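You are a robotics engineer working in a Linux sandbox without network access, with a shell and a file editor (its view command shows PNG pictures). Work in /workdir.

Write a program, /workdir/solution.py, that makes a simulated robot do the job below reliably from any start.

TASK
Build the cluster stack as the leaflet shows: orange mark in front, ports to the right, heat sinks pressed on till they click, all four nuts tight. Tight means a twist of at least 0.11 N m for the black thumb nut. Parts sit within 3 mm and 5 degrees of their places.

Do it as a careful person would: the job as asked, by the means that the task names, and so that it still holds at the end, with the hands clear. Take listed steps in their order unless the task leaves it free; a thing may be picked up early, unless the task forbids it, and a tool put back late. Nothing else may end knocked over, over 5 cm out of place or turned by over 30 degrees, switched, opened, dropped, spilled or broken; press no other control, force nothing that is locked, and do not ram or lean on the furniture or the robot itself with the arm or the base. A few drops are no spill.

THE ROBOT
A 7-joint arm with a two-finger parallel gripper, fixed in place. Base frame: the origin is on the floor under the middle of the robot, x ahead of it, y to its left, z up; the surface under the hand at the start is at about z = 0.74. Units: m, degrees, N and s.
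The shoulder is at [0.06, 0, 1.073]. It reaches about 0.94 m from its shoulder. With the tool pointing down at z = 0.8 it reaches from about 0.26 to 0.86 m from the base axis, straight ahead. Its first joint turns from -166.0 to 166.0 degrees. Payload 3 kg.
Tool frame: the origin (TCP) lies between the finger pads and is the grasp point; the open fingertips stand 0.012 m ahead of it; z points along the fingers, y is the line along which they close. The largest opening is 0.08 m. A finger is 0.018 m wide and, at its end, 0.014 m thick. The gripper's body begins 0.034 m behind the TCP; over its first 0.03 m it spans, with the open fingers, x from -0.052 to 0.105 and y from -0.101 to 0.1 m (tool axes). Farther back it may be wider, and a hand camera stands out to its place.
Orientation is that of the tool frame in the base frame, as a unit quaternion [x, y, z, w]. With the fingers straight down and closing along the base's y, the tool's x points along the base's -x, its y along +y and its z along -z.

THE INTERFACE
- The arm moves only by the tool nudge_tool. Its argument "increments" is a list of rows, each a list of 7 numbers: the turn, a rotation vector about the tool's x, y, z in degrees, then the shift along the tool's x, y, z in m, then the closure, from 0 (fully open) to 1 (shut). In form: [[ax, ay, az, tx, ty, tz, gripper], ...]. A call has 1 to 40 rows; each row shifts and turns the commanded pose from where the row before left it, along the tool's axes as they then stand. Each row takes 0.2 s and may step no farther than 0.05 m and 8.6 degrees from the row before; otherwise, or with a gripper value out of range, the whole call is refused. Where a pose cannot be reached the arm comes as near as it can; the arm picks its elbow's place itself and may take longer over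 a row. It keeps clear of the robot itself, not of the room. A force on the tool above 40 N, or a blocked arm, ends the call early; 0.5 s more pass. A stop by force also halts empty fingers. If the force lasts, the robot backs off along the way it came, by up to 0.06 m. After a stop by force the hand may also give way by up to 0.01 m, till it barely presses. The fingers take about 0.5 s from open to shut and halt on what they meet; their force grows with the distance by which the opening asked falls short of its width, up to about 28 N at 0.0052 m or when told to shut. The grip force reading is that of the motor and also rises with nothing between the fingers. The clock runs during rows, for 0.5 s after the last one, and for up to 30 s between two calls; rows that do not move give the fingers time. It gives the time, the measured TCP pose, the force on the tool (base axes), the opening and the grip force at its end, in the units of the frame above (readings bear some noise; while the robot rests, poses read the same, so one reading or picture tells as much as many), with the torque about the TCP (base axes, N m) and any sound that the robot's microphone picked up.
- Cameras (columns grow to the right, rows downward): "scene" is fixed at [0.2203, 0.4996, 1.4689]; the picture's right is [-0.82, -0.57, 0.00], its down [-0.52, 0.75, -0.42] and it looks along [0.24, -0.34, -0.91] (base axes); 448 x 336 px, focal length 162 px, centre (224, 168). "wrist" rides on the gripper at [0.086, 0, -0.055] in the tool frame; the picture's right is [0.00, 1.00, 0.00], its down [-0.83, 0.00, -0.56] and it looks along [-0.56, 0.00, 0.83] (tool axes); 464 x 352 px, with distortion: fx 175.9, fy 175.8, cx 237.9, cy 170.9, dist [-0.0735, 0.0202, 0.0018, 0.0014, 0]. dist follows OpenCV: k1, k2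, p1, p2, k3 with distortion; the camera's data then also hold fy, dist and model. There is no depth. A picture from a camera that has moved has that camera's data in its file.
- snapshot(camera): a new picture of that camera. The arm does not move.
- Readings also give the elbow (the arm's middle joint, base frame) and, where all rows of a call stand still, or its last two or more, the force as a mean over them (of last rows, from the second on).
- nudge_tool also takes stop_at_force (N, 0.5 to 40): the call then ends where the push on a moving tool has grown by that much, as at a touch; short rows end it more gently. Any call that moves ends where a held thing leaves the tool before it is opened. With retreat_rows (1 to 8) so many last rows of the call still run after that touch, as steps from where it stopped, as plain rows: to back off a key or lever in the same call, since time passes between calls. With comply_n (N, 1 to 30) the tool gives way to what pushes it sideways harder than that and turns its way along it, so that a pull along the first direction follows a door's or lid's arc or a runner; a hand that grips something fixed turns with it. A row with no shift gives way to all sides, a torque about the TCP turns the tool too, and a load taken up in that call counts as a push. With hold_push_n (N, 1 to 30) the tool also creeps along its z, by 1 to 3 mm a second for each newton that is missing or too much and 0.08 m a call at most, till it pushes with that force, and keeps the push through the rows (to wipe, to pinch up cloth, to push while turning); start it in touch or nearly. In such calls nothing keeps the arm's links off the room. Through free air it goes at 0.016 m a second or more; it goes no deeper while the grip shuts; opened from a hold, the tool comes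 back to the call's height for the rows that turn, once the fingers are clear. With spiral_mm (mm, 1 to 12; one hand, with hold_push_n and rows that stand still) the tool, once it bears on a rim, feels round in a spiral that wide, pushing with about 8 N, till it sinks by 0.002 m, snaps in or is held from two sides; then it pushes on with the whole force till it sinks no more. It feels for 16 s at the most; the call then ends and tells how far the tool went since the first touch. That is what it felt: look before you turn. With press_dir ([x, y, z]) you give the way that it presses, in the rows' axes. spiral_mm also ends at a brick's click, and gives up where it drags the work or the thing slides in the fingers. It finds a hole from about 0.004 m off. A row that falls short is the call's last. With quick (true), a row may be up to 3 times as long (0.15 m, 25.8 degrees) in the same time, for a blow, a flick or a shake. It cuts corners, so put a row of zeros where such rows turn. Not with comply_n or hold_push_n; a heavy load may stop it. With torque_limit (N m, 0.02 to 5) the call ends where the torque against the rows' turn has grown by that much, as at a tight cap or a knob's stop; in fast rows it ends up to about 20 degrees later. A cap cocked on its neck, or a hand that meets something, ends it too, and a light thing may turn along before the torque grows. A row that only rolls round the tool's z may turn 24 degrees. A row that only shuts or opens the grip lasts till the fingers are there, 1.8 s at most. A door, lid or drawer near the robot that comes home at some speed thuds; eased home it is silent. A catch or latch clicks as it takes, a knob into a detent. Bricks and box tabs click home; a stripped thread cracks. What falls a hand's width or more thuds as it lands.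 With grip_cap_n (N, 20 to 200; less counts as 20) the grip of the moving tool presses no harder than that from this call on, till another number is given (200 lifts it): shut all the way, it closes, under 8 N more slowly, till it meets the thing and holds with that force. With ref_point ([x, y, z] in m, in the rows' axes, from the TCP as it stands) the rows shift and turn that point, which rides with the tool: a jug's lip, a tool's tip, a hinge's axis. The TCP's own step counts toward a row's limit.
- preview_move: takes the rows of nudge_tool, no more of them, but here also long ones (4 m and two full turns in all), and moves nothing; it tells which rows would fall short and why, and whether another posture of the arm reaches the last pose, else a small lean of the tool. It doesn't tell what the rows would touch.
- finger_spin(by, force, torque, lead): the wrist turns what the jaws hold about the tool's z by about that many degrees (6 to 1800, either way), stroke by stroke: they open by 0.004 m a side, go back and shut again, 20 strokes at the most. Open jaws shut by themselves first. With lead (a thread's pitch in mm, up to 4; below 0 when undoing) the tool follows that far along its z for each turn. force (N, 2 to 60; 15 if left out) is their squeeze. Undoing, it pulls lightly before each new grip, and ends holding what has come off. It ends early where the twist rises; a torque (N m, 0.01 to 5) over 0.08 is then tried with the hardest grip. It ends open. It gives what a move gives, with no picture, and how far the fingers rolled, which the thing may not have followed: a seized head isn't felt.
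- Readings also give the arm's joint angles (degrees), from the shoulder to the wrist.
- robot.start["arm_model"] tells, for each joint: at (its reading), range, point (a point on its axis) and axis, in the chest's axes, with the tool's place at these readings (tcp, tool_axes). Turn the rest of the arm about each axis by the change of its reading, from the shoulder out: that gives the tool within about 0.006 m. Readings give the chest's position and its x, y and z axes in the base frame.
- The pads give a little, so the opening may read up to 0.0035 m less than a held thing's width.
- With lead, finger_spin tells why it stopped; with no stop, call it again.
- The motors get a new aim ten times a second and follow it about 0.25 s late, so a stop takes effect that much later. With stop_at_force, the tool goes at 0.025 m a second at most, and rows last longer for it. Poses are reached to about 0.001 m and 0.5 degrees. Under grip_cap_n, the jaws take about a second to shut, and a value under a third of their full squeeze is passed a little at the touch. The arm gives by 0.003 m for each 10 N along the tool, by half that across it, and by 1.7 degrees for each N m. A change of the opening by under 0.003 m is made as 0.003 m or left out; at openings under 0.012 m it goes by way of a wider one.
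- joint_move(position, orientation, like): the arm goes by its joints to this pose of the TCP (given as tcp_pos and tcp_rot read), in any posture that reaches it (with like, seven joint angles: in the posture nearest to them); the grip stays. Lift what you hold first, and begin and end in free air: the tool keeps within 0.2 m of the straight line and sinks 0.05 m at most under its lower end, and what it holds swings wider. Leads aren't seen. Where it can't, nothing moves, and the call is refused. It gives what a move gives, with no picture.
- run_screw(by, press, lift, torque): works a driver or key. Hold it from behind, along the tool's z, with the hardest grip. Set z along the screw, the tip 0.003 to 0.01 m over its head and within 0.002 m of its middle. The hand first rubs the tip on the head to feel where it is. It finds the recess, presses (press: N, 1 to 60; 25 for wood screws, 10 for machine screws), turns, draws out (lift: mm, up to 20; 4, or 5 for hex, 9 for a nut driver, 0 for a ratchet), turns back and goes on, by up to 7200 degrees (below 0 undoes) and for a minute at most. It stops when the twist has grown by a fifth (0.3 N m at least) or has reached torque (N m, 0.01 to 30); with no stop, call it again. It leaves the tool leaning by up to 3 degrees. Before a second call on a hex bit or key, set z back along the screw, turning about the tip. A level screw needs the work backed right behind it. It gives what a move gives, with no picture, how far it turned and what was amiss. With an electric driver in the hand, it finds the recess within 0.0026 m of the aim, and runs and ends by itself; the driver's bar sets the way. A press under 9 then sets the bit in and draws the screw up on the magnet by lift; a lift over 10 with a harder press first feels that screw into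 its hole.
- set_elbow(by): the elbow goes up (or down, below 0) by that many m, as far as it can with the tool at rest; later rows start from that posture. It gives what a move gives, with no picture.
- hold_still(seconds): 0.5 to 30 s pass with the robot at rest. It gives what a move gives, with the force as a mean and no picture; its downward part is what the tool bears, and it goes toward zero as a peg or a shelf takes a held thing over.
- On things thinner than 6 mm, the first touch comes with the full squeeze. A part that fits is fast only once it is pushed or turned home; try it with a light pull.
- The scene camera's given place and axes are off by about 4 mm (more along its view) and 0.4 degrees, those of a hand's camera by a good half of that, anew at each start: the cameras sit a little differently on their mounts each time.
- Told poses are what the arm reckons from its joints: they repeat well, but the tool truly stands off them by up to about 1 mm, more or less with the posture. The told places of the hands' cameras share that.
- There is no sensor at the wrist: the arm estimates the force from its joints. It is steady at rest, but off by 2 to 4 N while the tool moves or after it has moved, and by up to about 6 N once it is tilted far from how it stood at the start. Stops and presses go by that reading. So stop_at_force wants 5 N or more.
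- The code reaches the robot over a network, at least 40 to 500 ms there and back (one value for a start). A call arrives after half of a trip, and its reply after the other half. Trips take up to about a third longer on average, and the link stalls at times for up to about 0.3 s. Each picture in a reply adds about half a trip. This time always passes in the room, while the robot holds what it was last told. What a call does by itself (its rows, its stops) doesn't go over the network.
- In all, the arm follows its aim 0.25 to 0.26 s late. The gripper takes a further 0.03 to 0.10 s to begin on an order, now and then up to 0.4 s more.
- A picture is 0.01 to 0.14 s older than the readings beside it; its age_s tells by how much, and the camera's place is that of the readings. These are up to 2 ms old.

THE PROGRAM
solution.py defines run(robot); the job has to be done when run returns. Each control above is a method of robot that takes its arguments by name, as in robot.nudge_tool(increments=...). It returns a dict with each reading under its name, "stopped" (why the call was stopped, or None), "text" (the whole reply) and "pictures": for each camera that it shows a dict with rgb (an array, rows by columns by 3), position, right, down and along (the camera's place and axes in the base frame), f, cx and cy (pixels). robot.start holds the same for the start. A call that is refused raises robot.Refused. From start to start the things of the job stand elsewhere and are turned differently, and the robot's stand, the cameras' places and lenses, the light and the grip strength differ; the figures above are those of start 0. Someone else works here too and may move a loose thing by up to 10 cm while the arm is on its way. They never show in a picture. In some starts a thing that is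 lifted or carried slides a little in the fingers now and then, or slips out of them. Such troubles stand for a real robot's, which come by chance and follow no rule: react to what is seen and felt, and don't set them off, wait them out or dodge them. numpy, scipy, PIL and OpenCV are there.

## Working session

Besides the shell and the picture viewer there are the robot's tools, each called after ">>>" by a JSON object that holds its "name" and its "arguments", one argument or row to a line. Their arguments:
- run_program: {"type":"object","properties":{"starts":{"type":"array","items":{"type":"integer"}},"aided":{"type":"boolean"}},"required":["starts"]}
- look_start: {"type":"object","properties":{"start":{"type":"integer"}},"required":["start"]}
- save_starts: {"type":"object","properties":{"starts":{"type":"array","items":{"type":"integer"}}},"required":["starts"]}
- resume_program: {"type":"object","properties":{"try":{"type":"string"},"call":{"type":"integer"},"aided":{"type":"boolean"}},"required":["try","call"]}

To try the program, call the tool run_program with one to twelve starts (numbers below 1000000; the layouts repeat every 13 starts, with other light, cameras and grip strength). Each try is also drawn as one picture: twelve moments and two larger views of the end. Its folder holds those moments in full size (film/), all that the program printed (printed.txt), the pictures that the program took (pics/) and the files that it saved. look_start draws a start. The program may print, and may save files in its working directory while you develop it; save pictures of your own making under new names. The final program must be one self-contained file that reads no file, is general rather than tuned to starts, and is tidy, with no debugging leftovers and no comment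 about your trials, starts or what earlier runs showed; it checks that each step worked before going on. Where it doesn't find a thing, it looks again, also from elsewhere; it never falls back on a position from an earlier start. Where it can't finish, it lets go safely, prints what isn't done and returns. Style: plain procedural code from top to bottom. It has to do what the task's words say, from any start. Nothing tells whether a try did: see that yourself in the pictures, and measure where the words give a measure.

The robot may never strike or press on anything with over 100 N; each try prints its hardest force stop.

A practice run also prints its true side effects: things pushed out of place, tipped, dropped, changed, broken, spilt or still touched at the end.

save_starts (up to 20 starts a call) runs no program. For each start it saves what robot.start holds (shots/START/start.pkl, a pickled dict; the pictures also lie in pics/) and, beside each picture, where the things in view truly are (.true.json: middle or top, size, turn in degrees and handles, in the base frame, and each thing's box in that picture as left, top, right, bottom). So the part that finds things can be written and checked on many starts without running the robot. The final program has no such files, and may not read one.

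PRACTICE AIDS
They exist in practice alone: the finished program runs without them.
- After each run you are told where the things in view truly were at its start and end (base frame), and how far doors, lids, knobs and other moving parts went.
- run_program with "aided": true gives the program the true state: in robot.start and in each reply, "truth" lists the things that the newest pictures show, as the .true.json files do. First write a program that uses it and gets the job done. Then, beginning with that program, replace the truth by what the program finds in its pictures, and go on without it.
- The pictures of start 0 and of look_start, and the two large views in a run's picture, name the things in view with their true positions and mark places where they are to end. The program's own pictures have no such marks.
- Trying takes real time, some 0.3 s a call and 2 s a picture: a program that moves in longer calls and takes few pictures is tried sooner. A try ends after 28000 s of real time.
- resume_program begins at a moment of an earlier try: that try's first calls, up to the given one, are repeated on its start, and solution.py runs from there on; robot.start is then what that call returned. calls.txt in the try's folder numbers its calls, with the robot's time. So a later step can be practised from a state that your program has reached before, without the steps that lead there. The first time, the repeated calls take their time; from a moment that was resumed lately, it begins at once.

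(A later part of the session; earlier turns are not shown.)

View /workdir/v/a.png

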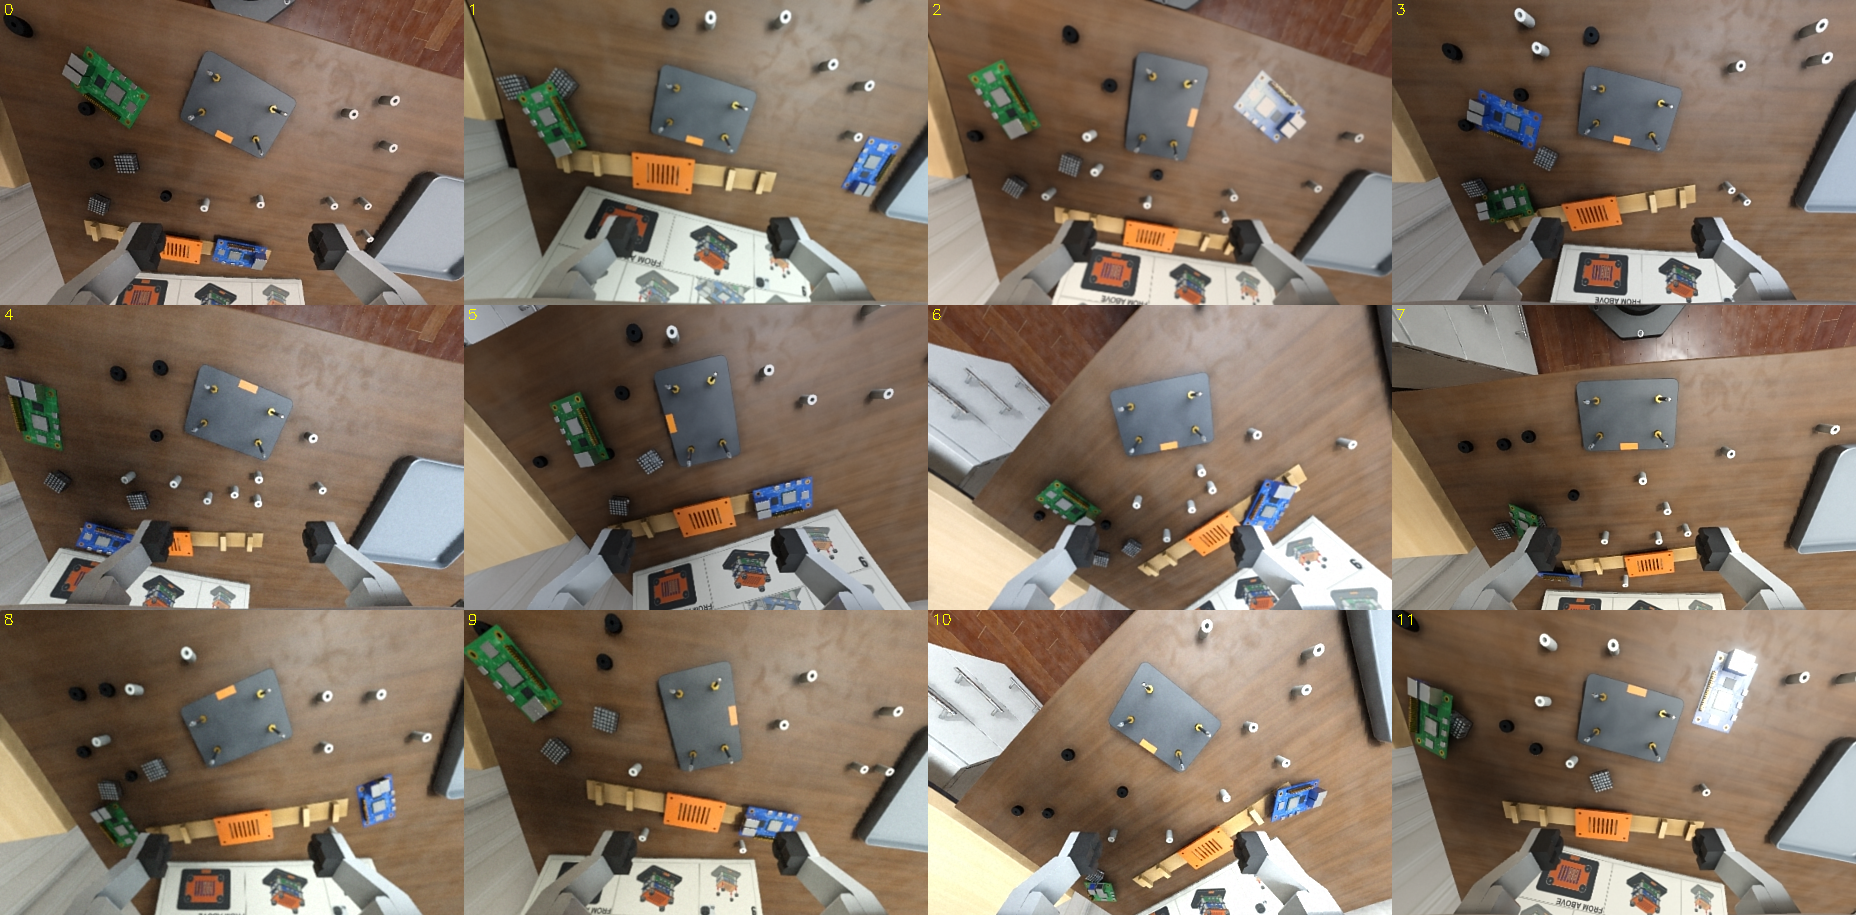

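```bash
cd /workdir; ls; wc -l src/*.py *.py
```

```text
__pycache__
ba.py
ba2.pkl
body.py
body10.py
body14.py
build.sh
dev.py
devrun.py
explib.py
joint.py
lib10.py
lib15.py
maps.py
mont.py
o.py
o2.py
pics
runs
shots
solution.py
src
start0
t1.py
t2.py
v
vis0.py
  266 src/a_core.py
   81 src/b_models.py
   81 src/c_motion.py
   48 src/d_room.py
   42 ba.py
   20 body.py
   54 body10.py
   72 body14.py
   39 dev.py
   66 devrun.py
   33 explib.py
   38 joint.py
   45 lib10.py
   54 lib15.py
   25 maps.py
   13 mont.py
   15 o.py
    8 o2.py
  562 solution.py
   49 t1.py
    5 t2.py
   36 vis0.py
 1652 total
```

```bash
cd /workdir; cat src/a_core.py src/b_models.py
```

```text
import itertools

import cv2
import numpy as np
from scipy.spatial.transform import Rotation

# Lengths are in mm and angles in degrees. A pose is a 4 x 4 matrix in the robot's base frame.

UP = np.array([0.0, 0.0, 1.0])
S = {"lens_shift": np.eye(4)}


# ---------------------------------------------------------------- geometry

def pose(at=(0, 0, 0), yaw=0.0, turn=None):
    T = np.eye(4)
    T[:3, :3] = Rotation.from_rotvec((0, 0, yaw) if turn is None else turn, degrees=True).as_matrix()
    T[:3, 3] = at
    return T


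def inv(T):
    out = np.eye(4)
    out[:3, :3] = T[:3, :3].T
    out[:3, 3] = -T[:3, :3].T @ T[:3, 3]
    return out


def carry(T, points):
    return np.asarray(points, float) @ T[:3, :3].T + T[:3, 3]


def shifted(T, by):
    return pose(by) @ T


def turn_of(T):
    return Rotation.from_matrix(T[:3, :3]).as_rotvec(degrees=True)


def yaw_of(T):
    return np.degrees(np.arctan2(T[1, 0], T[0, 0]))


def tilt_of(T):
    return np.degrees(np.arccos(min(1.0, abs(T[2, 2]))))


def wrap(angle, period=360.0):
    return (angle + period / 2) % period - period / 2


def norm(v):
    return np.linalg.norm(v, axis=-1)


def unit(v):
    return v / np.maximum(norm(v), 1e-9)[..., None]


def grid(*axes):
    return np.stack(np.meshgrid(*axes, indexing="ij"), -1).reshape(-1, len(axes)).astype(float)


def nudged(T, step):
    """T shifted by step[:3] and turned about its own origin by step[3:], along the base axes."""
    out = pose(turn=step[3:]) @ T
    out[:3, 3] = T[:3, 3] + step[:3]
    return out


# ---------------------------------------------------------------- pictures

def make_view(picture, tool=None, opening=80.0):
    axes = np.column_stack([picture["right"], picture["down"], picture["along"]])
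    told = pose(1000 * np.asarray(picture["position"]), turn=Rotation.from_matrix(axes).as_rotvec(degrees=True))
    return {"rgb": np.float32(picture["rgb"]), "told": told, "tool": tool, "opening": opening,
            "focal": np.array([picture["f"], picture.get("fy", picture["f"])]),
            "centre": np.array([picture["cx"], picture["cy"]]) - 0.5,
            "dist": np.asarray(picture.get("dist", np.zeros(5)), float)}


def eye(view):
    return view["told"] @ S["lens_shift"] if view["tool"] is not None else view["told"]


def project(view, points, camera=None):
    q = carry(inv(eye(view) if camera is None else camera), points)
    depth = np.maximum(q[..., 2], 1e-3)
    x, y = np.clip(q[..., 0] / depth, -3, 3), np.clip(q[..., 1] / depth, -3, 3)
    k1, k2, p1, p2, k3 = view["dist"]
    r = x * x + y * y
    radial = 1 + r * (k1 + r * (k2 + r * k3))
    u = x * radial + 2 * p1 * x * y + p2 * (r + 2 * x * x)
    v = y * radial + 2 * p2 * x * y + p1 * (r + 2 * y * y)
    return np.stack([u, v], -1) * view["focal"] + view["centre"]


def rays(view, pixels):
    flat = (np.asarray(pixels, float).reshape(-1, 1, 2) - view["centre"]) / view["focal"]
    flat = cv2.undistortPoints(flat, np.eye(3), view["dist"]).reshape(-1, 2)
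    return unit(np.column_stack([flat, np.ones(len(flat))]) @ eye(view)[:3, :3].T)


def on_level(view, pixels, z):
    ray, origin = rays(view, pixels), eye(view)[:3, 3]
    return origin + ray * ((z - origin[2]) / np.minimum(ray[:, 2], -1e-3))[:, None]


def sample(image, pixels, how=cv2.INTER_LINEAR):
    flat = np.float32(pixels).reshape(-1, 2)
    padded = np.concatenate([flat, np.zeros((1024 - len(flat) % 1024, 2), np.float32)]).reshape(-1, 1024, 2)
    values = cv2.remap(image, padded, None, how, borderMode=cv2.BORDER_REPLICATE)
    return values.reshape(-1, *image.shape[2:])[:len(flat)].reshape(pixels.shape[:-1] + image.shape[2:])


def in_picture(view, pixels, margin=3):
    rows, columns = view["rgb"].shape[:2]
    return np.all((pixels > margin) & (pixels < [columns - 1 - margin, rows - 1 - margin]), axis=-1)


def hidden(origin, points, blockers):
    """Which points lie behind a box, seen from origin. Blockers are (pose, boxes as low and high corners)."""
    out = np.zeros(len(points), bool)
    for T, boxes in blockers:
        start = carry(inv(T), points)[:, None]
        way = carry(inv(T), origin) - start
        way[np.abs(way) < 1e-9] = 1e-9
        a, b = (boxes[:, 0] + 0.1 - start) / way, (boxes[:, 1] - 0.1 - start) / way
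        enter, leave = np.minimum(a, b).max(-1), np.maximum(a, b).min(-1)
        out |= ((enter < leave) & (leave > 0) & (enter < 1)).any(-1)
    return out


def box(x0, x1, y0, y1, z0, z1):
    return [[min(x0, x1), min(y0, y1), z0], [max(x0, x1), max(y0, y1), z1]]


def finger_boxes(opening, spare=0.0):
    steps = [(0, 14, 9, -8, 12), (4, 20, 10, -18, -8), (8, 27, 11, -36, -18)]
    return np.array([box(-half - spare, half + spare, side * (opening / 2 + inner - spare),
                         side * (opening / 2 + outer + spare), z0, z1 + spare)
                     for inner, outer, half, z0, z1 in steps for side in (-1, 1)], float)


def in_sight(view, points, blockers=()):
    blockers = list(blockers)
    if view["tool"] is not None:
        hand = np.concatenate([finger_boxes(view["opening"], 1.5), [box(-40, 26, -105, 105, -100, -32)]])
        blockers.append((view["tool"], hand))
    return in_picture(view, project(view, points)) & ~hidden(eye(view)[:3, 3], points, blockers)


# ---------------------------------------------------------------- edge fitting

def edge(points, outward, colour=(0, 0, 0), wall=0.0, weight=1.0):
    """Rows of: point, outward direction, direction along the edge, colour inside less outside, wall, weight."""
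    points, outward = np.asarray(points, float), np.asarray(outward, float)
    rest = np.tile([*unit(np.array(colour, float)), wall, weight], (len(points), 1))
    return np.hstack([points, np.broadcast_to(outward, points.shape),
                      np.broadcast_to(np.cross(UP, outward), points.shape), rest])


def ring(x, y, z, radius, count, **kind):
    angle = np.linspace(0, 2 * np.pi, count, endpoint=False)
    outward = np.column_stack([np.cos(angle), np.sin(angle), 0 * angle])
    return edge([x, y, z] + radius * outward, outward, **kind)


def rim(x, y, z, length, width, corner=1.5, pitch=3.0, **kind):
    parts = []
    for outward, reach, span in (((1, 0, 0), length, width), ((-1, 0, 0), length, width),
                                 ((0, 1, 0), width, length), ((0, -1, 0), width, length)):
        count = max(1, round((span - 2 * corner) / pitch))
        along = ((np.arange(count) + 0.5) / count - 0.5) * (span - 2 * corner)
        middle = np.array([x, y, z]) + np.array(outward) * reach / 2
        parts.append(edge(middle + along[:, None] * np.cross(UP, outward), outward, **kind))
    return np.vstack(parts)


def flanks(posts, origin):
    """The outlines of upright cylinders (x, y, radius, low, high, colour) as seen from origin."""
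    parts = []
    for x, y, radius, low, high, colour in posts:
        toward = np.array([origin[0] - x, origin[1] - y, 0.0])
        share = radius / max(norm(toward), 1e-6)
        if share > 0.3:
            continue
        for side in (-1, 1):
            outward = share * unit(toward) + side * np.sqrt(1 - share ** 2) * np.cross(UP, unit(toward))
            heights = np.linspace(low, high, max(2, round((high - low) / 2.5)))
            part = edge([x, y, 0] + radius * outward + heights[:, None] * UP, outward, colour)
            part[:, 6:9] = UP
            parts.append(part)
    return parts


def probes(view, model, T, blockers):
    """The model's edge points that this view shows well, and their normals in the picture."""
    origin = carry(inv(T), eye(view)[:3, 3])
    rows = np.vstack([model["edges"]] + flanks(model["posts"], origin))
    at, outward, along, wall = rows[:, :3], rows[:, 3:6], rows[:, 6:9], rows[:, 12]
    pixel = project(view, carry(T, at))
    tangent = unit(project(view, carry(T, at + 0.2 * along)) - pixel)
    normal = np.column_stack([tangent[:, 1], -tangent[:, 0]])
    normal *= np.sign(np.sum(normal * (project(view, carry(T, at + 0.2 * outward)) - pixel), 1))[:, None]
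    foot = np.sum(normal * (project(view, carry(T, at - wall[:, None] * UP)) - pixel), 1)
    keep = (foot < 0.5) | (foot > 3.5)
    blockers = [*blockers, (T, model["boxes"])]
    for aside in (-0.7, 0.7):
        keep &= in_sight(view, carry(T, at + aside * outward + 0.2 * UP), blockers)
    return rows[keep], pixel[keep], normal[keep]


def find_edges(view, rows, pixel, normal, reach):
    """For each probe: how far along its normal the edge lies (px), and how clear it is (0 to 1)."""
    steps = np.arange(-reach - 1.5, reach + 1.6, 0.5)
    line = sample(view["rgb"], pixel[:, None] + steps[None, :, None] * normal[:, None], cv2.INTER_CUBIC)
    drop = (line[:, :-4] + line[:, 1:-3] - line[:, 3:-1] - line[:, 4:]) / 3
    colour = rows[:, None, 9:12]
    strength = np.where(norm(colour) > 0, np.sum(drop * colour, -1), norm(drop))
    strength /= line.mean((1, 2))[:, None] + 40
    left, middle, right = strength[:, :-2], strength[:, 1:-1], strength[:, 2:]
    peaks = np.where((middle >= left) & (middle > right), np.sqrt(np.maximum(middle, 0)), 0)
    best = np.argmax(peaks * np.exp(-(steps[3:-3] / reach) ** 2), 1)
    left, middle, right, peak = (a[np.arange(len(best)), best] for a in (left, middle, right, peaks))
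    fine = np.clip(0.25 * (left - right) / np.minimum(left - 2 * middle + right, -1e-9), -0.25, 0.25)
    return steps[3:-3][best] + fine, np.clip((peak ** 2 - 0.012) / 0.04, 0, 1)


def fit_edges(views, model, T, free, blockers=(), reaches=(4, 3, 2, 1.5), lens=False):
    """Moves T (and with lens the camera on its mount) till the model's edges lie on those in the views.

    free lists how far each of x, y, z and the three turns may be off; 0 holds it. Returns the pose and
    the share of its visible edges that the pictures confirm."""
    spread = np.array([*free, *([5, 5, 5, 0.3, 0.3, 0.3] if lens else [0] * 6)], float)
    active = np.flatnonzero(spread)
    first_pose, first_lens, x, support = T, S["lens_shift"], np.zeros(12), 0.0
    for reach in reaches:
        found = []
        for view in views:
            rows, pixel, normal = probes(view, model, T, blockers)
            if len(rows):
                offset, clear = find_edges(view, rows, pixel, normal, reach)
                found.append((view, rows[:, :3], pixel + offset[:, None] * normal, normal, clear, rows[:, 13]))
        if not found:
            return T, 0.0

        def misses(x):
            moved, shift = nudged(first_pose, x[:6]), first_lens @ pose(x[6:9], turn=x[9:])
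            return np.concatenate([np.sum(normal * (project(view, carry(moved, at), view["told"] @ shift) - seen), 1)
                                   for view, at, seen, normal, _, _ in found])

        clear, weight = (np.concatenate([entry[k] for entry in found]) for k in (4, 5))
        miss = misses(x)
        slope = np.column_stack([(misses(x + 0.01 * np.eye(12)[k]) - miss) / 0.01 for k in active])
        step, prior = np.zeros(len(active)), 1 / spread[active] ** 2
        for scale in np.geomspace(reach, max(0.35, reach / 5), 6):
            trust = clear * weight / (1 + ((miss + slope @ step) / scale) ** 2)
            step = -np.linalg.solve(slope.T @ (slope * trust[:, None]) + np.diag(prior),
                                    slope.T @ (trust * miss) + prior * x[active])
        x[active] += step
        T, S["lens_shift"] = nudged(first_pose, x[:6]), first_lens @ pose(x[6:9], turn=x[9:])
        confirmed = (clear > 0.3) & (np.abs(miss + slope @ step) < 0.8)
        support = np.sum(weight * confirmed) / max(weight.sum(), 12)
    return T, support


# ---------------------------------------------------------------- the parts
# Every part has its origin in the middle of its underside.

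RODS = np.array([(39, 22), (-39, 22), (-39, -22), (39, -22)], float)
ROD_TIP, STANDOFF, PCB, SPACER, COVER, NUT, SINK = 82.0, 22.0, 1.6, 22.0, 4.0, 11.0, 15.0
CHIP = np.array([-8.0, -2.0, PCB + 2.2])
DARK, LIGHT = (-1, -1, -1), (1, 1, 1)


def skin(boxes, pitch=4.0):
    """Points on the faces of boxes."""
    parts = []
    for low, high in np.array(boxes, float):
        points = grid(*(np.linspace(a, b, int(np.ceil((b - a) / pitch)) + 1) for a, b in zip(low, high)))
        parts.append(points[np.any((points == low) | (points == high), axis=1)])
    return np.vstack(parts)


def drum(x, y, radius, low, high):
    heights = np.linspace(low, high, int((high - low) / 4) + 2)
    return np.vstack([[x, y, high], *(ring(x, y, z, radius, max(4, round(2 * radius)))[:, :3] for z in heights)])


def part(edges, boxes, posts=(), hull=None):
    """Edges to fit, boxes that hide what lies behind them, upright round posts, and points to keep clear of."""
    return {"edges": np.vstack(edges), "boxes": np.array(boxes, float), "posts": list(posts),
            "hull": skin(boxes) if hull is None else hull}


def column(x, y, half, low, high):
    return box(x - half, x + half, y - half, y + half, low, high)


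def base_model():
    edges = [rim(0, 0, 11.4, 128.6, 90.7, corner=11, wall=11, weight=0.6),
             rim(0, -40.15, 12.15, 24.3, 9.3, pitch=2, colour=(1, 0.3, -0.6)),
             *(ring(x, y, STANDOFF, 4.25, 12, colour=(1, 1, -0.3)) for x, y in RODS)]
    boxes = [box(-64, 64, -45, 45, 0, 11), *(column(x, y, 1.2, STANDOFF, 81) for x, y in RODS),
             *(column(x, y, 2.5, 11, STANDOFF) for x, y in RODS)]
    hull = np.vstack([skin([box(-65, 65, -46, 46, 0, 12)], 6), *(drum(x, y, 2, STANDOFF, ROD_TIP) for x, y in RODS),
                      *(drum(x, y, 4.5, 12, STANDOFF) for x, y in RODS)])
    return part(edges, boxes, [(x, y, 2.0, 72, 79, LIGHT) for x, y in RODS], hull)


def board_model(gold):
    edges = [rim(0, 0, PCB - 0.4, 92.4, 58.4, pitch=4, wall=0.6, weight=0.4),
             *(ring(x, y, PCB, 4.3, 14, colour=gold) for x, y in RODS),
             rim(-8, -2, CHIP[2], 20.8, 21, weight=0.5), rim(-34.1, 0, PCB + 1.5, 12, 14, weight=0.5),
             rim(37.5, 7.8, PCB + 15, 21, 14.3, colour=LIGHT, weight=0.4),
             rim(37.5, -7.7, PCB + 13.2, 21, 14.6, colour=LIGHT, weight=0.4)]
    boxes = [box(-46, 46, -29, 29, 0, PCB - 0.5), box(27, 48, 0.5, 15, 0, PCB + 15),
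             box(27, 48, -15, -0.5, 0, PCB + 13.2), box(-28, 23, 21.5, 26.5, 0, PCB + 8.5),
             box(-28, 15, -29, -22.5, 0, PCB + 3)]
    return part(edges, boxes)


def cover_model():
    edges = [rim(0, 0, COVER, 92, 58, wall=COVER, weight=0.6),
             *(ring(x, y, COVER, 2.3, 12, colour=DARK) for x, y in RODS)]
    return part(edges, [box(-46, 46, -29, 29, 0, COVER)])


def sink_model():
    edges = [rim(x, y, SINK, 2.95, 2.95, corner=0, colour=LIGHT) for x, y in 4.86 * (grid(range(6), range(6)) - 2.5)]
    return part(edges, [column(0, 0, 13.5, 0, SINK)])


def spacer_model():
    edges = [ring(0, 0, SPACER, 6, 24), ring(0, 0, SPACER, 2.5, 12, colour=DARK), ring(0, 0, 0, 6, 16, weight=0.4)]
    return part(edges, [column(0, 0, 4.2, 0, SPACER)], [(0, 0, 6, 3, SPACER - 2, (0, 0, 0))], drum(0, 0, 6, 0, SPACER))


def nut_model():
    edges = [ring(0, 0, NUT, 9, 32, wall=NUT), ring(0, 0, NUT, 2, 10, colour=DARK)]
    return part(edges, [column(0, 0, 5.8, 0, NUT)], [(0, 0, 9, 2, NUT - 2, DARK)], drum(0, 0, 9, 0, NUT))


MODELS = {"base": base_model(), "green": board_model((1, 0, -0.4)), "blue": board_model((1, 0.5, -1)),
          "cover": cover_model(), "sink": sink_model(), "spacer": spacer_model(), "nut": nut_model()}
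```

```bash
cd /workdir; cat src/c_motion.py src/d_room.py devrun.py dev.py
```

```text
# ---------------------------------------------------------------- moving the arm

SHOULDER = np.array([60.0, 0.0, 1073.0])
FINGERS_DOWN = pose(turn=(0, 180, 0))


def tool_pose(at, yaw, lean=(0, 0, 0)):
    """Fingers down with the camera looking toward yaw, then leant by a rotation vector."""
    return pose(at, turn=lean) @ pose(yaw=yaw) @ FINGERS_DOWN


def bearing(at):
    return np.degrees(np.arctan2(at[1] - SHOULDER[1], at[0] - SHOULDER[0]))


def tool_angles(T):
    """The yaw, counted within the turn that the wrist allows at this place, and the lean."""
    axis = np.cross(-UP, T[:3, 2])
    lean = unit(axis) * np.degrees(np.arctan2(norm(axis), -T[2, 2]))
    middle = bearing(T[:3, 3]) + 45
    return middle + wrap(yaw_of(pose(turn=-lean) @ T @ FINGERS_DOWN) - middle), lean


def note(reply):
    S["reply"] = reply
    S["tool"] = pose(1000 * np.array(reply["tcp_pos"]),
                     turn=Rotation.from_quat(reply["tcp_rot"]).as_rotvec(degrees=True))
    S["opening"] = 1000 * reply["width"]
    return reply


def follow(path, opening=None, rest=0, **options):
    """Runs through a list of tool poses. Returns whether the arm got to the last one."""
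    if opening is not None:
        S["closure"] = float(np.clip(1 - opening / 80, 0, 1))
    path = list(path) + [path[-1]] * rest
    for first in range(0, len(path), 40):
        rows = []
        for T in path[first:first + 40]:
            step = inv(S["aim"]) @ T
            rows.append([*map(float, turn_of(step)), *map(float, step[:3, 3] / 1000), S["closure"]])
            S["aim"] = T
        reply = note(S["robot"].nudge_tool(increments=rows, **options))
        if reply["stopped"] or "out of reach" in reply["text"] or "comply_n" in options or "hold_push_n" in options:
            S["aim"] = S["tool"]
            return not reply["stopped"] and "out of reach" not in reply["text"]
    return True


def line(start, goal, step=40.0):
    (yaw0, lean0), (yaw1, lean1) = tool_angles(start), tool_angles(goal)
    way = goal[:3, 3] - start[:3, 3]
    count = int(np.ceil(max(1e-6, norm(way) / step, (abs(yaw1 - yaw0) + norm(lean1 - lean0)) / 8)))
    return [tool_pose(start[:3, 3] + t * way, yaw0 + t * (yaw1 - yaw0), lean0 + t * (lean1 - lean0))
            for t in np.arange(1, count + 1) / count]


def move(*goals, step=40.0, **options):
    path = [S["aim"]]
    for goal in goals:
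        path += line(path[-1], goal, step)
    return follow(path[1:], **options)


def look():
    """A picture from the hand. Its camera's place is also the finest reading of the tool's pose."""
    view = make_view(S["robot"].snapshot(camera="wrist")["pictures"]["wrist"], S["tool"], S["opening"])
    S["mounts"].append(inv(S["tool"]) @ view["told"])
    mounts = np.array(S["mounts"])
    mount = pose(mounts[:, :3, 3].mean(0), turn=Rotation.from_matrix(mounts[:, :3, :3]).mean().as_rotvec(degrees=True))
    S["mount"], view["tool"] = mount, view["told"] @ inv(mount)
    S["tool"] = view["tool"]
    return view


def begin(robot):
    S.update(robot=robot, mounts=[], closure=0.0, lens_shift=np.eye(4))
    note(robot.start)
    S["aim"] = S["tool"]


# ---------------------------------------------------------------- keeping clear and in reach

BODY = np.array([box(-18, 18, -104, 104, -300, -33), box(-33, 33, -104, 104, -300, -57),
                 box(-54, 0, -21, 21, -300, -44), box(0, 106, -28, 28, -300, -57),
                 box(68, 106, -24, 24, -300, -36), box(-60, 60, -60, 60, -300, -110)], float)
CORNERS = grid((0, 1), (0, 1), (0, 1))


def hand_boxes(opening):
    fingers = finger_boxes(opening)
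    fingers[:, 0, 2] = -36
    return np.concatenate([fingers, BODY])


def gap_to(boxes, points):
    """The least distance between points and boxes; below 0 where a point is inside."""
    beyond = np.maximum(boxes[:, 0] - points[:, None], points[:, None] - boxes[:, 1])
    return np.min(norm(np.maximum(beyond, 0)) + np.minimum(beyond.max(-1), 0), initial=99.0)


def clearance(tool, opening, points):
    local = carry(inv(tool), points)
    near = (np.abs(local[:, 0] - 25) < 110) & (np.abs(local[:, 1]) < 130) & (local[:, 2] < 40)
    return gap_to(hand_boxes(opening), local[near])


def over_table(tool, opening):
    """How far the hand's lowest corner is above the table."""
    boxes = hand_boxes(opening)
    corners = boxes[:, :1] + CORNERS * (boxes[:, 1:] - boxes[:, :1])
    return carry(tool, corners)[..., 2].min() - S["table"]


def reach_left(tool):
    """How much farther the wrist could go from the shoulder; -99 where the last joint runs out of turn."""
    if abs(tool_angles(tool)[0] - bearing(tool[:3, 3]) - 45) > 138:
        return -99.0
    way = tool[:3, 3] - 207 * tool[:3, 2] - SHOULDER
    along = way @ tool[:3, 2]
    return 717 - np.hypot(along, norm(way - along * tool[:3, 2]) - 88)


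def obstacles(*but):
    hulls = [carry(thing["pose"], MODELS[thing["kind"]]["hull"]) for thing in S["things"]
             if not any(thing is other for other in but)]
    return np.vstack([np.zeros((0, 3)), *hulls])


# ---- dev helpers
import pickle,time
np.set_printoptions(precision=2,suppress=True,linewidth=200)
LOG=[]; TRUTH={}
_look=look
def look(tag=''):
    v=_look(); v['tag']=tag; v['lens']=S['lens_shift']
    LOG.append(dict(v,rgb=np.uint8(v['rgb']))); return v
def dump(): pickle.dump(LOG,open('views.pkl','wb'))
def tr(name): return [(t['centre'],t['yaw'],t['tilt']) for t in S['reply'].get('truth',[]) if name in t['name']]
def say(*a):
    r=S['reply']; print(*a,'| tool',S['tool'][:3,3],'F',r['ft_force'],'w',r['width'],r['grip_force'],bool(r['stopped']),{k:v for k,v in r.items() if k not in KNOWN and not k.startswith('stopped in')})
KNOWN={'stopped','text','t','tcp_pos','tcp_rot','ft_force','ft_torque','width','grip_force','joint angles','elbow','chest position','chest axes','truth','pictures','mean force',"joints allow a turn about the tool's z of",'arm_model'}
def facing(target,yaw,tilt,dist):
    T=tool_pose((0,0,0),yaw,-tilt*np.array([-np.sin(np.radians(yaw)),np.cos(np.radians(yaw)),0]))
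    return shifted(T,np.array(target)-carry(T@S['mount'],[0,0,dist]))
def calib(B):
    c=B[:3,3]+[0,0,30]; a=bearing(c); V=[]
    for y,t,d in((0,0,175),(0,-28,175),(-80,0,175),(80,0,175),(160,0,175),(80,-25,175),(0,15,185)):
        move(facing(c,a+y,t,d)); V.append(look('cal'))
    B,s=fit_edges(V,MODELS['base'],B,[5,5,5,0,0,5],lens=True,reaches=(10,8,6,4,3,2,2,1.5,1.5))
    if 0: print('base',B[:3,3],yaw_of(B),s,'lens',S['lens_shift'][:3,3],turn_of(S['lens_shift']))
    return B
def settle(T,tol=0.35,tries=7):
    for k in range(tries):
        v=look('settle'); e=T[:3,3]-S['tool'][:3,3]; r=turn_of(T@inv(S['tool']))
        if norm(e[:2])<tol and abs(e[2])<0.9 and norm(r)<0.5: break
        g=1 if k==0 else 0.7
        A=nudged(S['aim'],g*np.r_[e,r]); follow([shifted(A,[0,0,2.5]),A])
    return v
def rise(z): move(shifted(S['aim'],[0,0,z-S['aim'][2,3]]))
def travel(T,z=880):
    if S['aim'][2,3]<z-1: rise(z)
    move(shifted(T,[0,0,max(0,z-T[2,3])]),T)
def tpose(name,near,z0=740):
    L=[t for t in ALL if name in t['name']]; t=min(L,key=lambda t:norm(np.array(t['centre'][:2])*1000-near))
    return pose([t['centre'][0]*1000,t['centre'][1]*1000,t['foot_top_z'][0]*1000],t['yaw'])
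def down_to(z,step=1.2,f=6):
    ok=move(shifted(S['aim'],[0,0,z-S['tool'][2,3]]),step=step,stop_at_force=f); return ok
class Spy:
    def __init__(s,r): s.r=r; s.start=r.start; s.Refused=r.Refused
    def __getattr__(s,k): return getattr(s.r,k)
    def snapshot(s,**k):
        r=s.r.snapshot(**k); TRUTH['now']=r.get('truth',[]); return r
NAMES={'base':'cluster base','green':'green node board','blue':'blue node board','cover':'vented cover','spacer':'white spacer','sink':'clip-on heat sink','nut':'black thumb nut'}
def true_pose(kind,near,src=None):
    L=[t for t in (src or TRUTH['now']) if t['name']==NAMES[kind]]
    t=min(L,key=lambda t:norm(np.array(t['centre'][:2])*1000-near[:2]))
    T=pose([t['centre'][0]*1000,t['centre'][1]*1000,t['foot_top_z'][0]*1000],t['yaw'])
    return T@pose([-1,0,0]) if kind in('green','blue') else T
def showT(T): return '%s yaw %.2f turn %s'%(T[:3,3],yaw_of(T),turn_of(pose(yaw=-yaw_of(T))@T)[:2])
def upright(T,yaw=0):
    "tool pose above frame T, camera looking toward local yaw"
    return T@pose(yaw=yaw)@FINGERS_DOWN
def measure(kind,near,free):
    c=np.array([*near[:2],near[2] if len(near)>2 else 750.]); a=bearing(c)
    move(facing(c,a,0,150)); V=[look(kind)]
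    T=true_pose(kind,c); c=T[:3,3]+[0,0,10]
    for y,t,d in((0,-22,135),(70,0,125),(-70,0,125)):
        move(facing(c,a+y,t,d)); V.append(look(kind))
    T=true_pose(kind,c)
    F,s=fit_edges(V,MODELS[kind],T,free,reaches=(4,3,2,1.5,1.5))
    print(kind,'true',showT(T),'fit',showT(F),'%.2f'%s)
    return F
import pickle,glob,mont,time
exec(''.join(open(f).read() for f in sorted(glob.glob('/workdir/src/[a-y]_*.py'))))
np.set_printoptions(precision=2,suppress=True,linewidth=200)
def oldview(p):
    t=p['tcp']; T=np.eye(4); T[:3,:3]=Rotation.from_quat(t['tcp_rot']).as_matrix(); T[:3,3]=1000*np.array(t['tcp_pos'])
    v=make_view(p,T,t['width']*1000); v['truth']=p.get('truth'); v['tag']=p.get('tag'); return v
def draw(view,items,s=3,blockers=(),crop=None):
    im=cv2.resize(np.uint8(255*(view['rgb'][:,:,::-1]/255)**0.8),None,fx=s,fy=s,interpolation=cv2.INTER_CUBIC)
    allp=[]
    for model,T in items:
        rows,px,n=probes(view,model,T,blockers)
        if not len(rows): continue
        off,cl=find_edges(view,rows,px,n,2); allp.append(px)
        for p,o,c in zip(px,off,cl):
            cv2.circle(im,tuple(np.int32(((p+.5)*s-.5)*16)),20,(0,255,255) if c>.3 and abs(o)<.8 else (0,0,255),-1,cv2.LINE_AA,4)
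    if crop and allp:
        c=np.vstack(allp); c=((c.min(0)+c.max(0))/2+.5)*s
        im=cv2.getRectSubPix(im,(crop,crop),(float(round(c[0]))-.5,float(round(c[1]))-.5))
    return im
def lensinfo(): return np.r_[S['lens_shift'][:3,3],turn_of(S['lens_shift'])]
def load(run):
    d=glob.glob('/workdir/runs/%03d_*'%run)[0] if isinstance(run,int) else run
    V=pickle.load(open(d+'/views.pkl','rb'))
    for v in V: v['rgb']=np.float32(v['rgb'])
    S['lens_shift']=V[-1]['lens']; return V
def resid(views,model,T,blockers=()):
    o=[];c=[]
    for v in views:
        rows,px,n=probes(v,model,T,blockers)
        if len(rows): a,b=find_edges(v,rows,px,n,1.5); o.append(a); c.append(b*rows[:,13])
    o=np.concatenate(o);c=np.concatenate(c); return np.sqrt(np.sum(c*np.minimum(o*o,.5))/c.sum()),np.sum(c*o)/c.sum()
def ortho(v,T,z,w,h,s=8):
    g=grid(np.arange(h/2,-h/2,-1/s),np.arange(-w/2,w/2,1/s))[:,::-1]
    px=project(v,carry(T,np.c_[g,np.full(len(g),z)]))
    im=sample(v['rgb'],px,cv2.INTER_CUBIC).reshape(int(h*s),int(w*s),3)
    return np.uint8(255*(np.clip(im[:,:,::-1],0,255)/255)**.8).copy()
def survey_data(L):
    d=glob.glob('/workdir/runs/02[12]_start%d'%(13+L))[0]; V=load(d); tr,B=pickle.load(open(d+'/truth.pkl','rb')); return V,tr,B
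def bgr(v): return np.uint8(v['rgb'][:,:,::-1])
```

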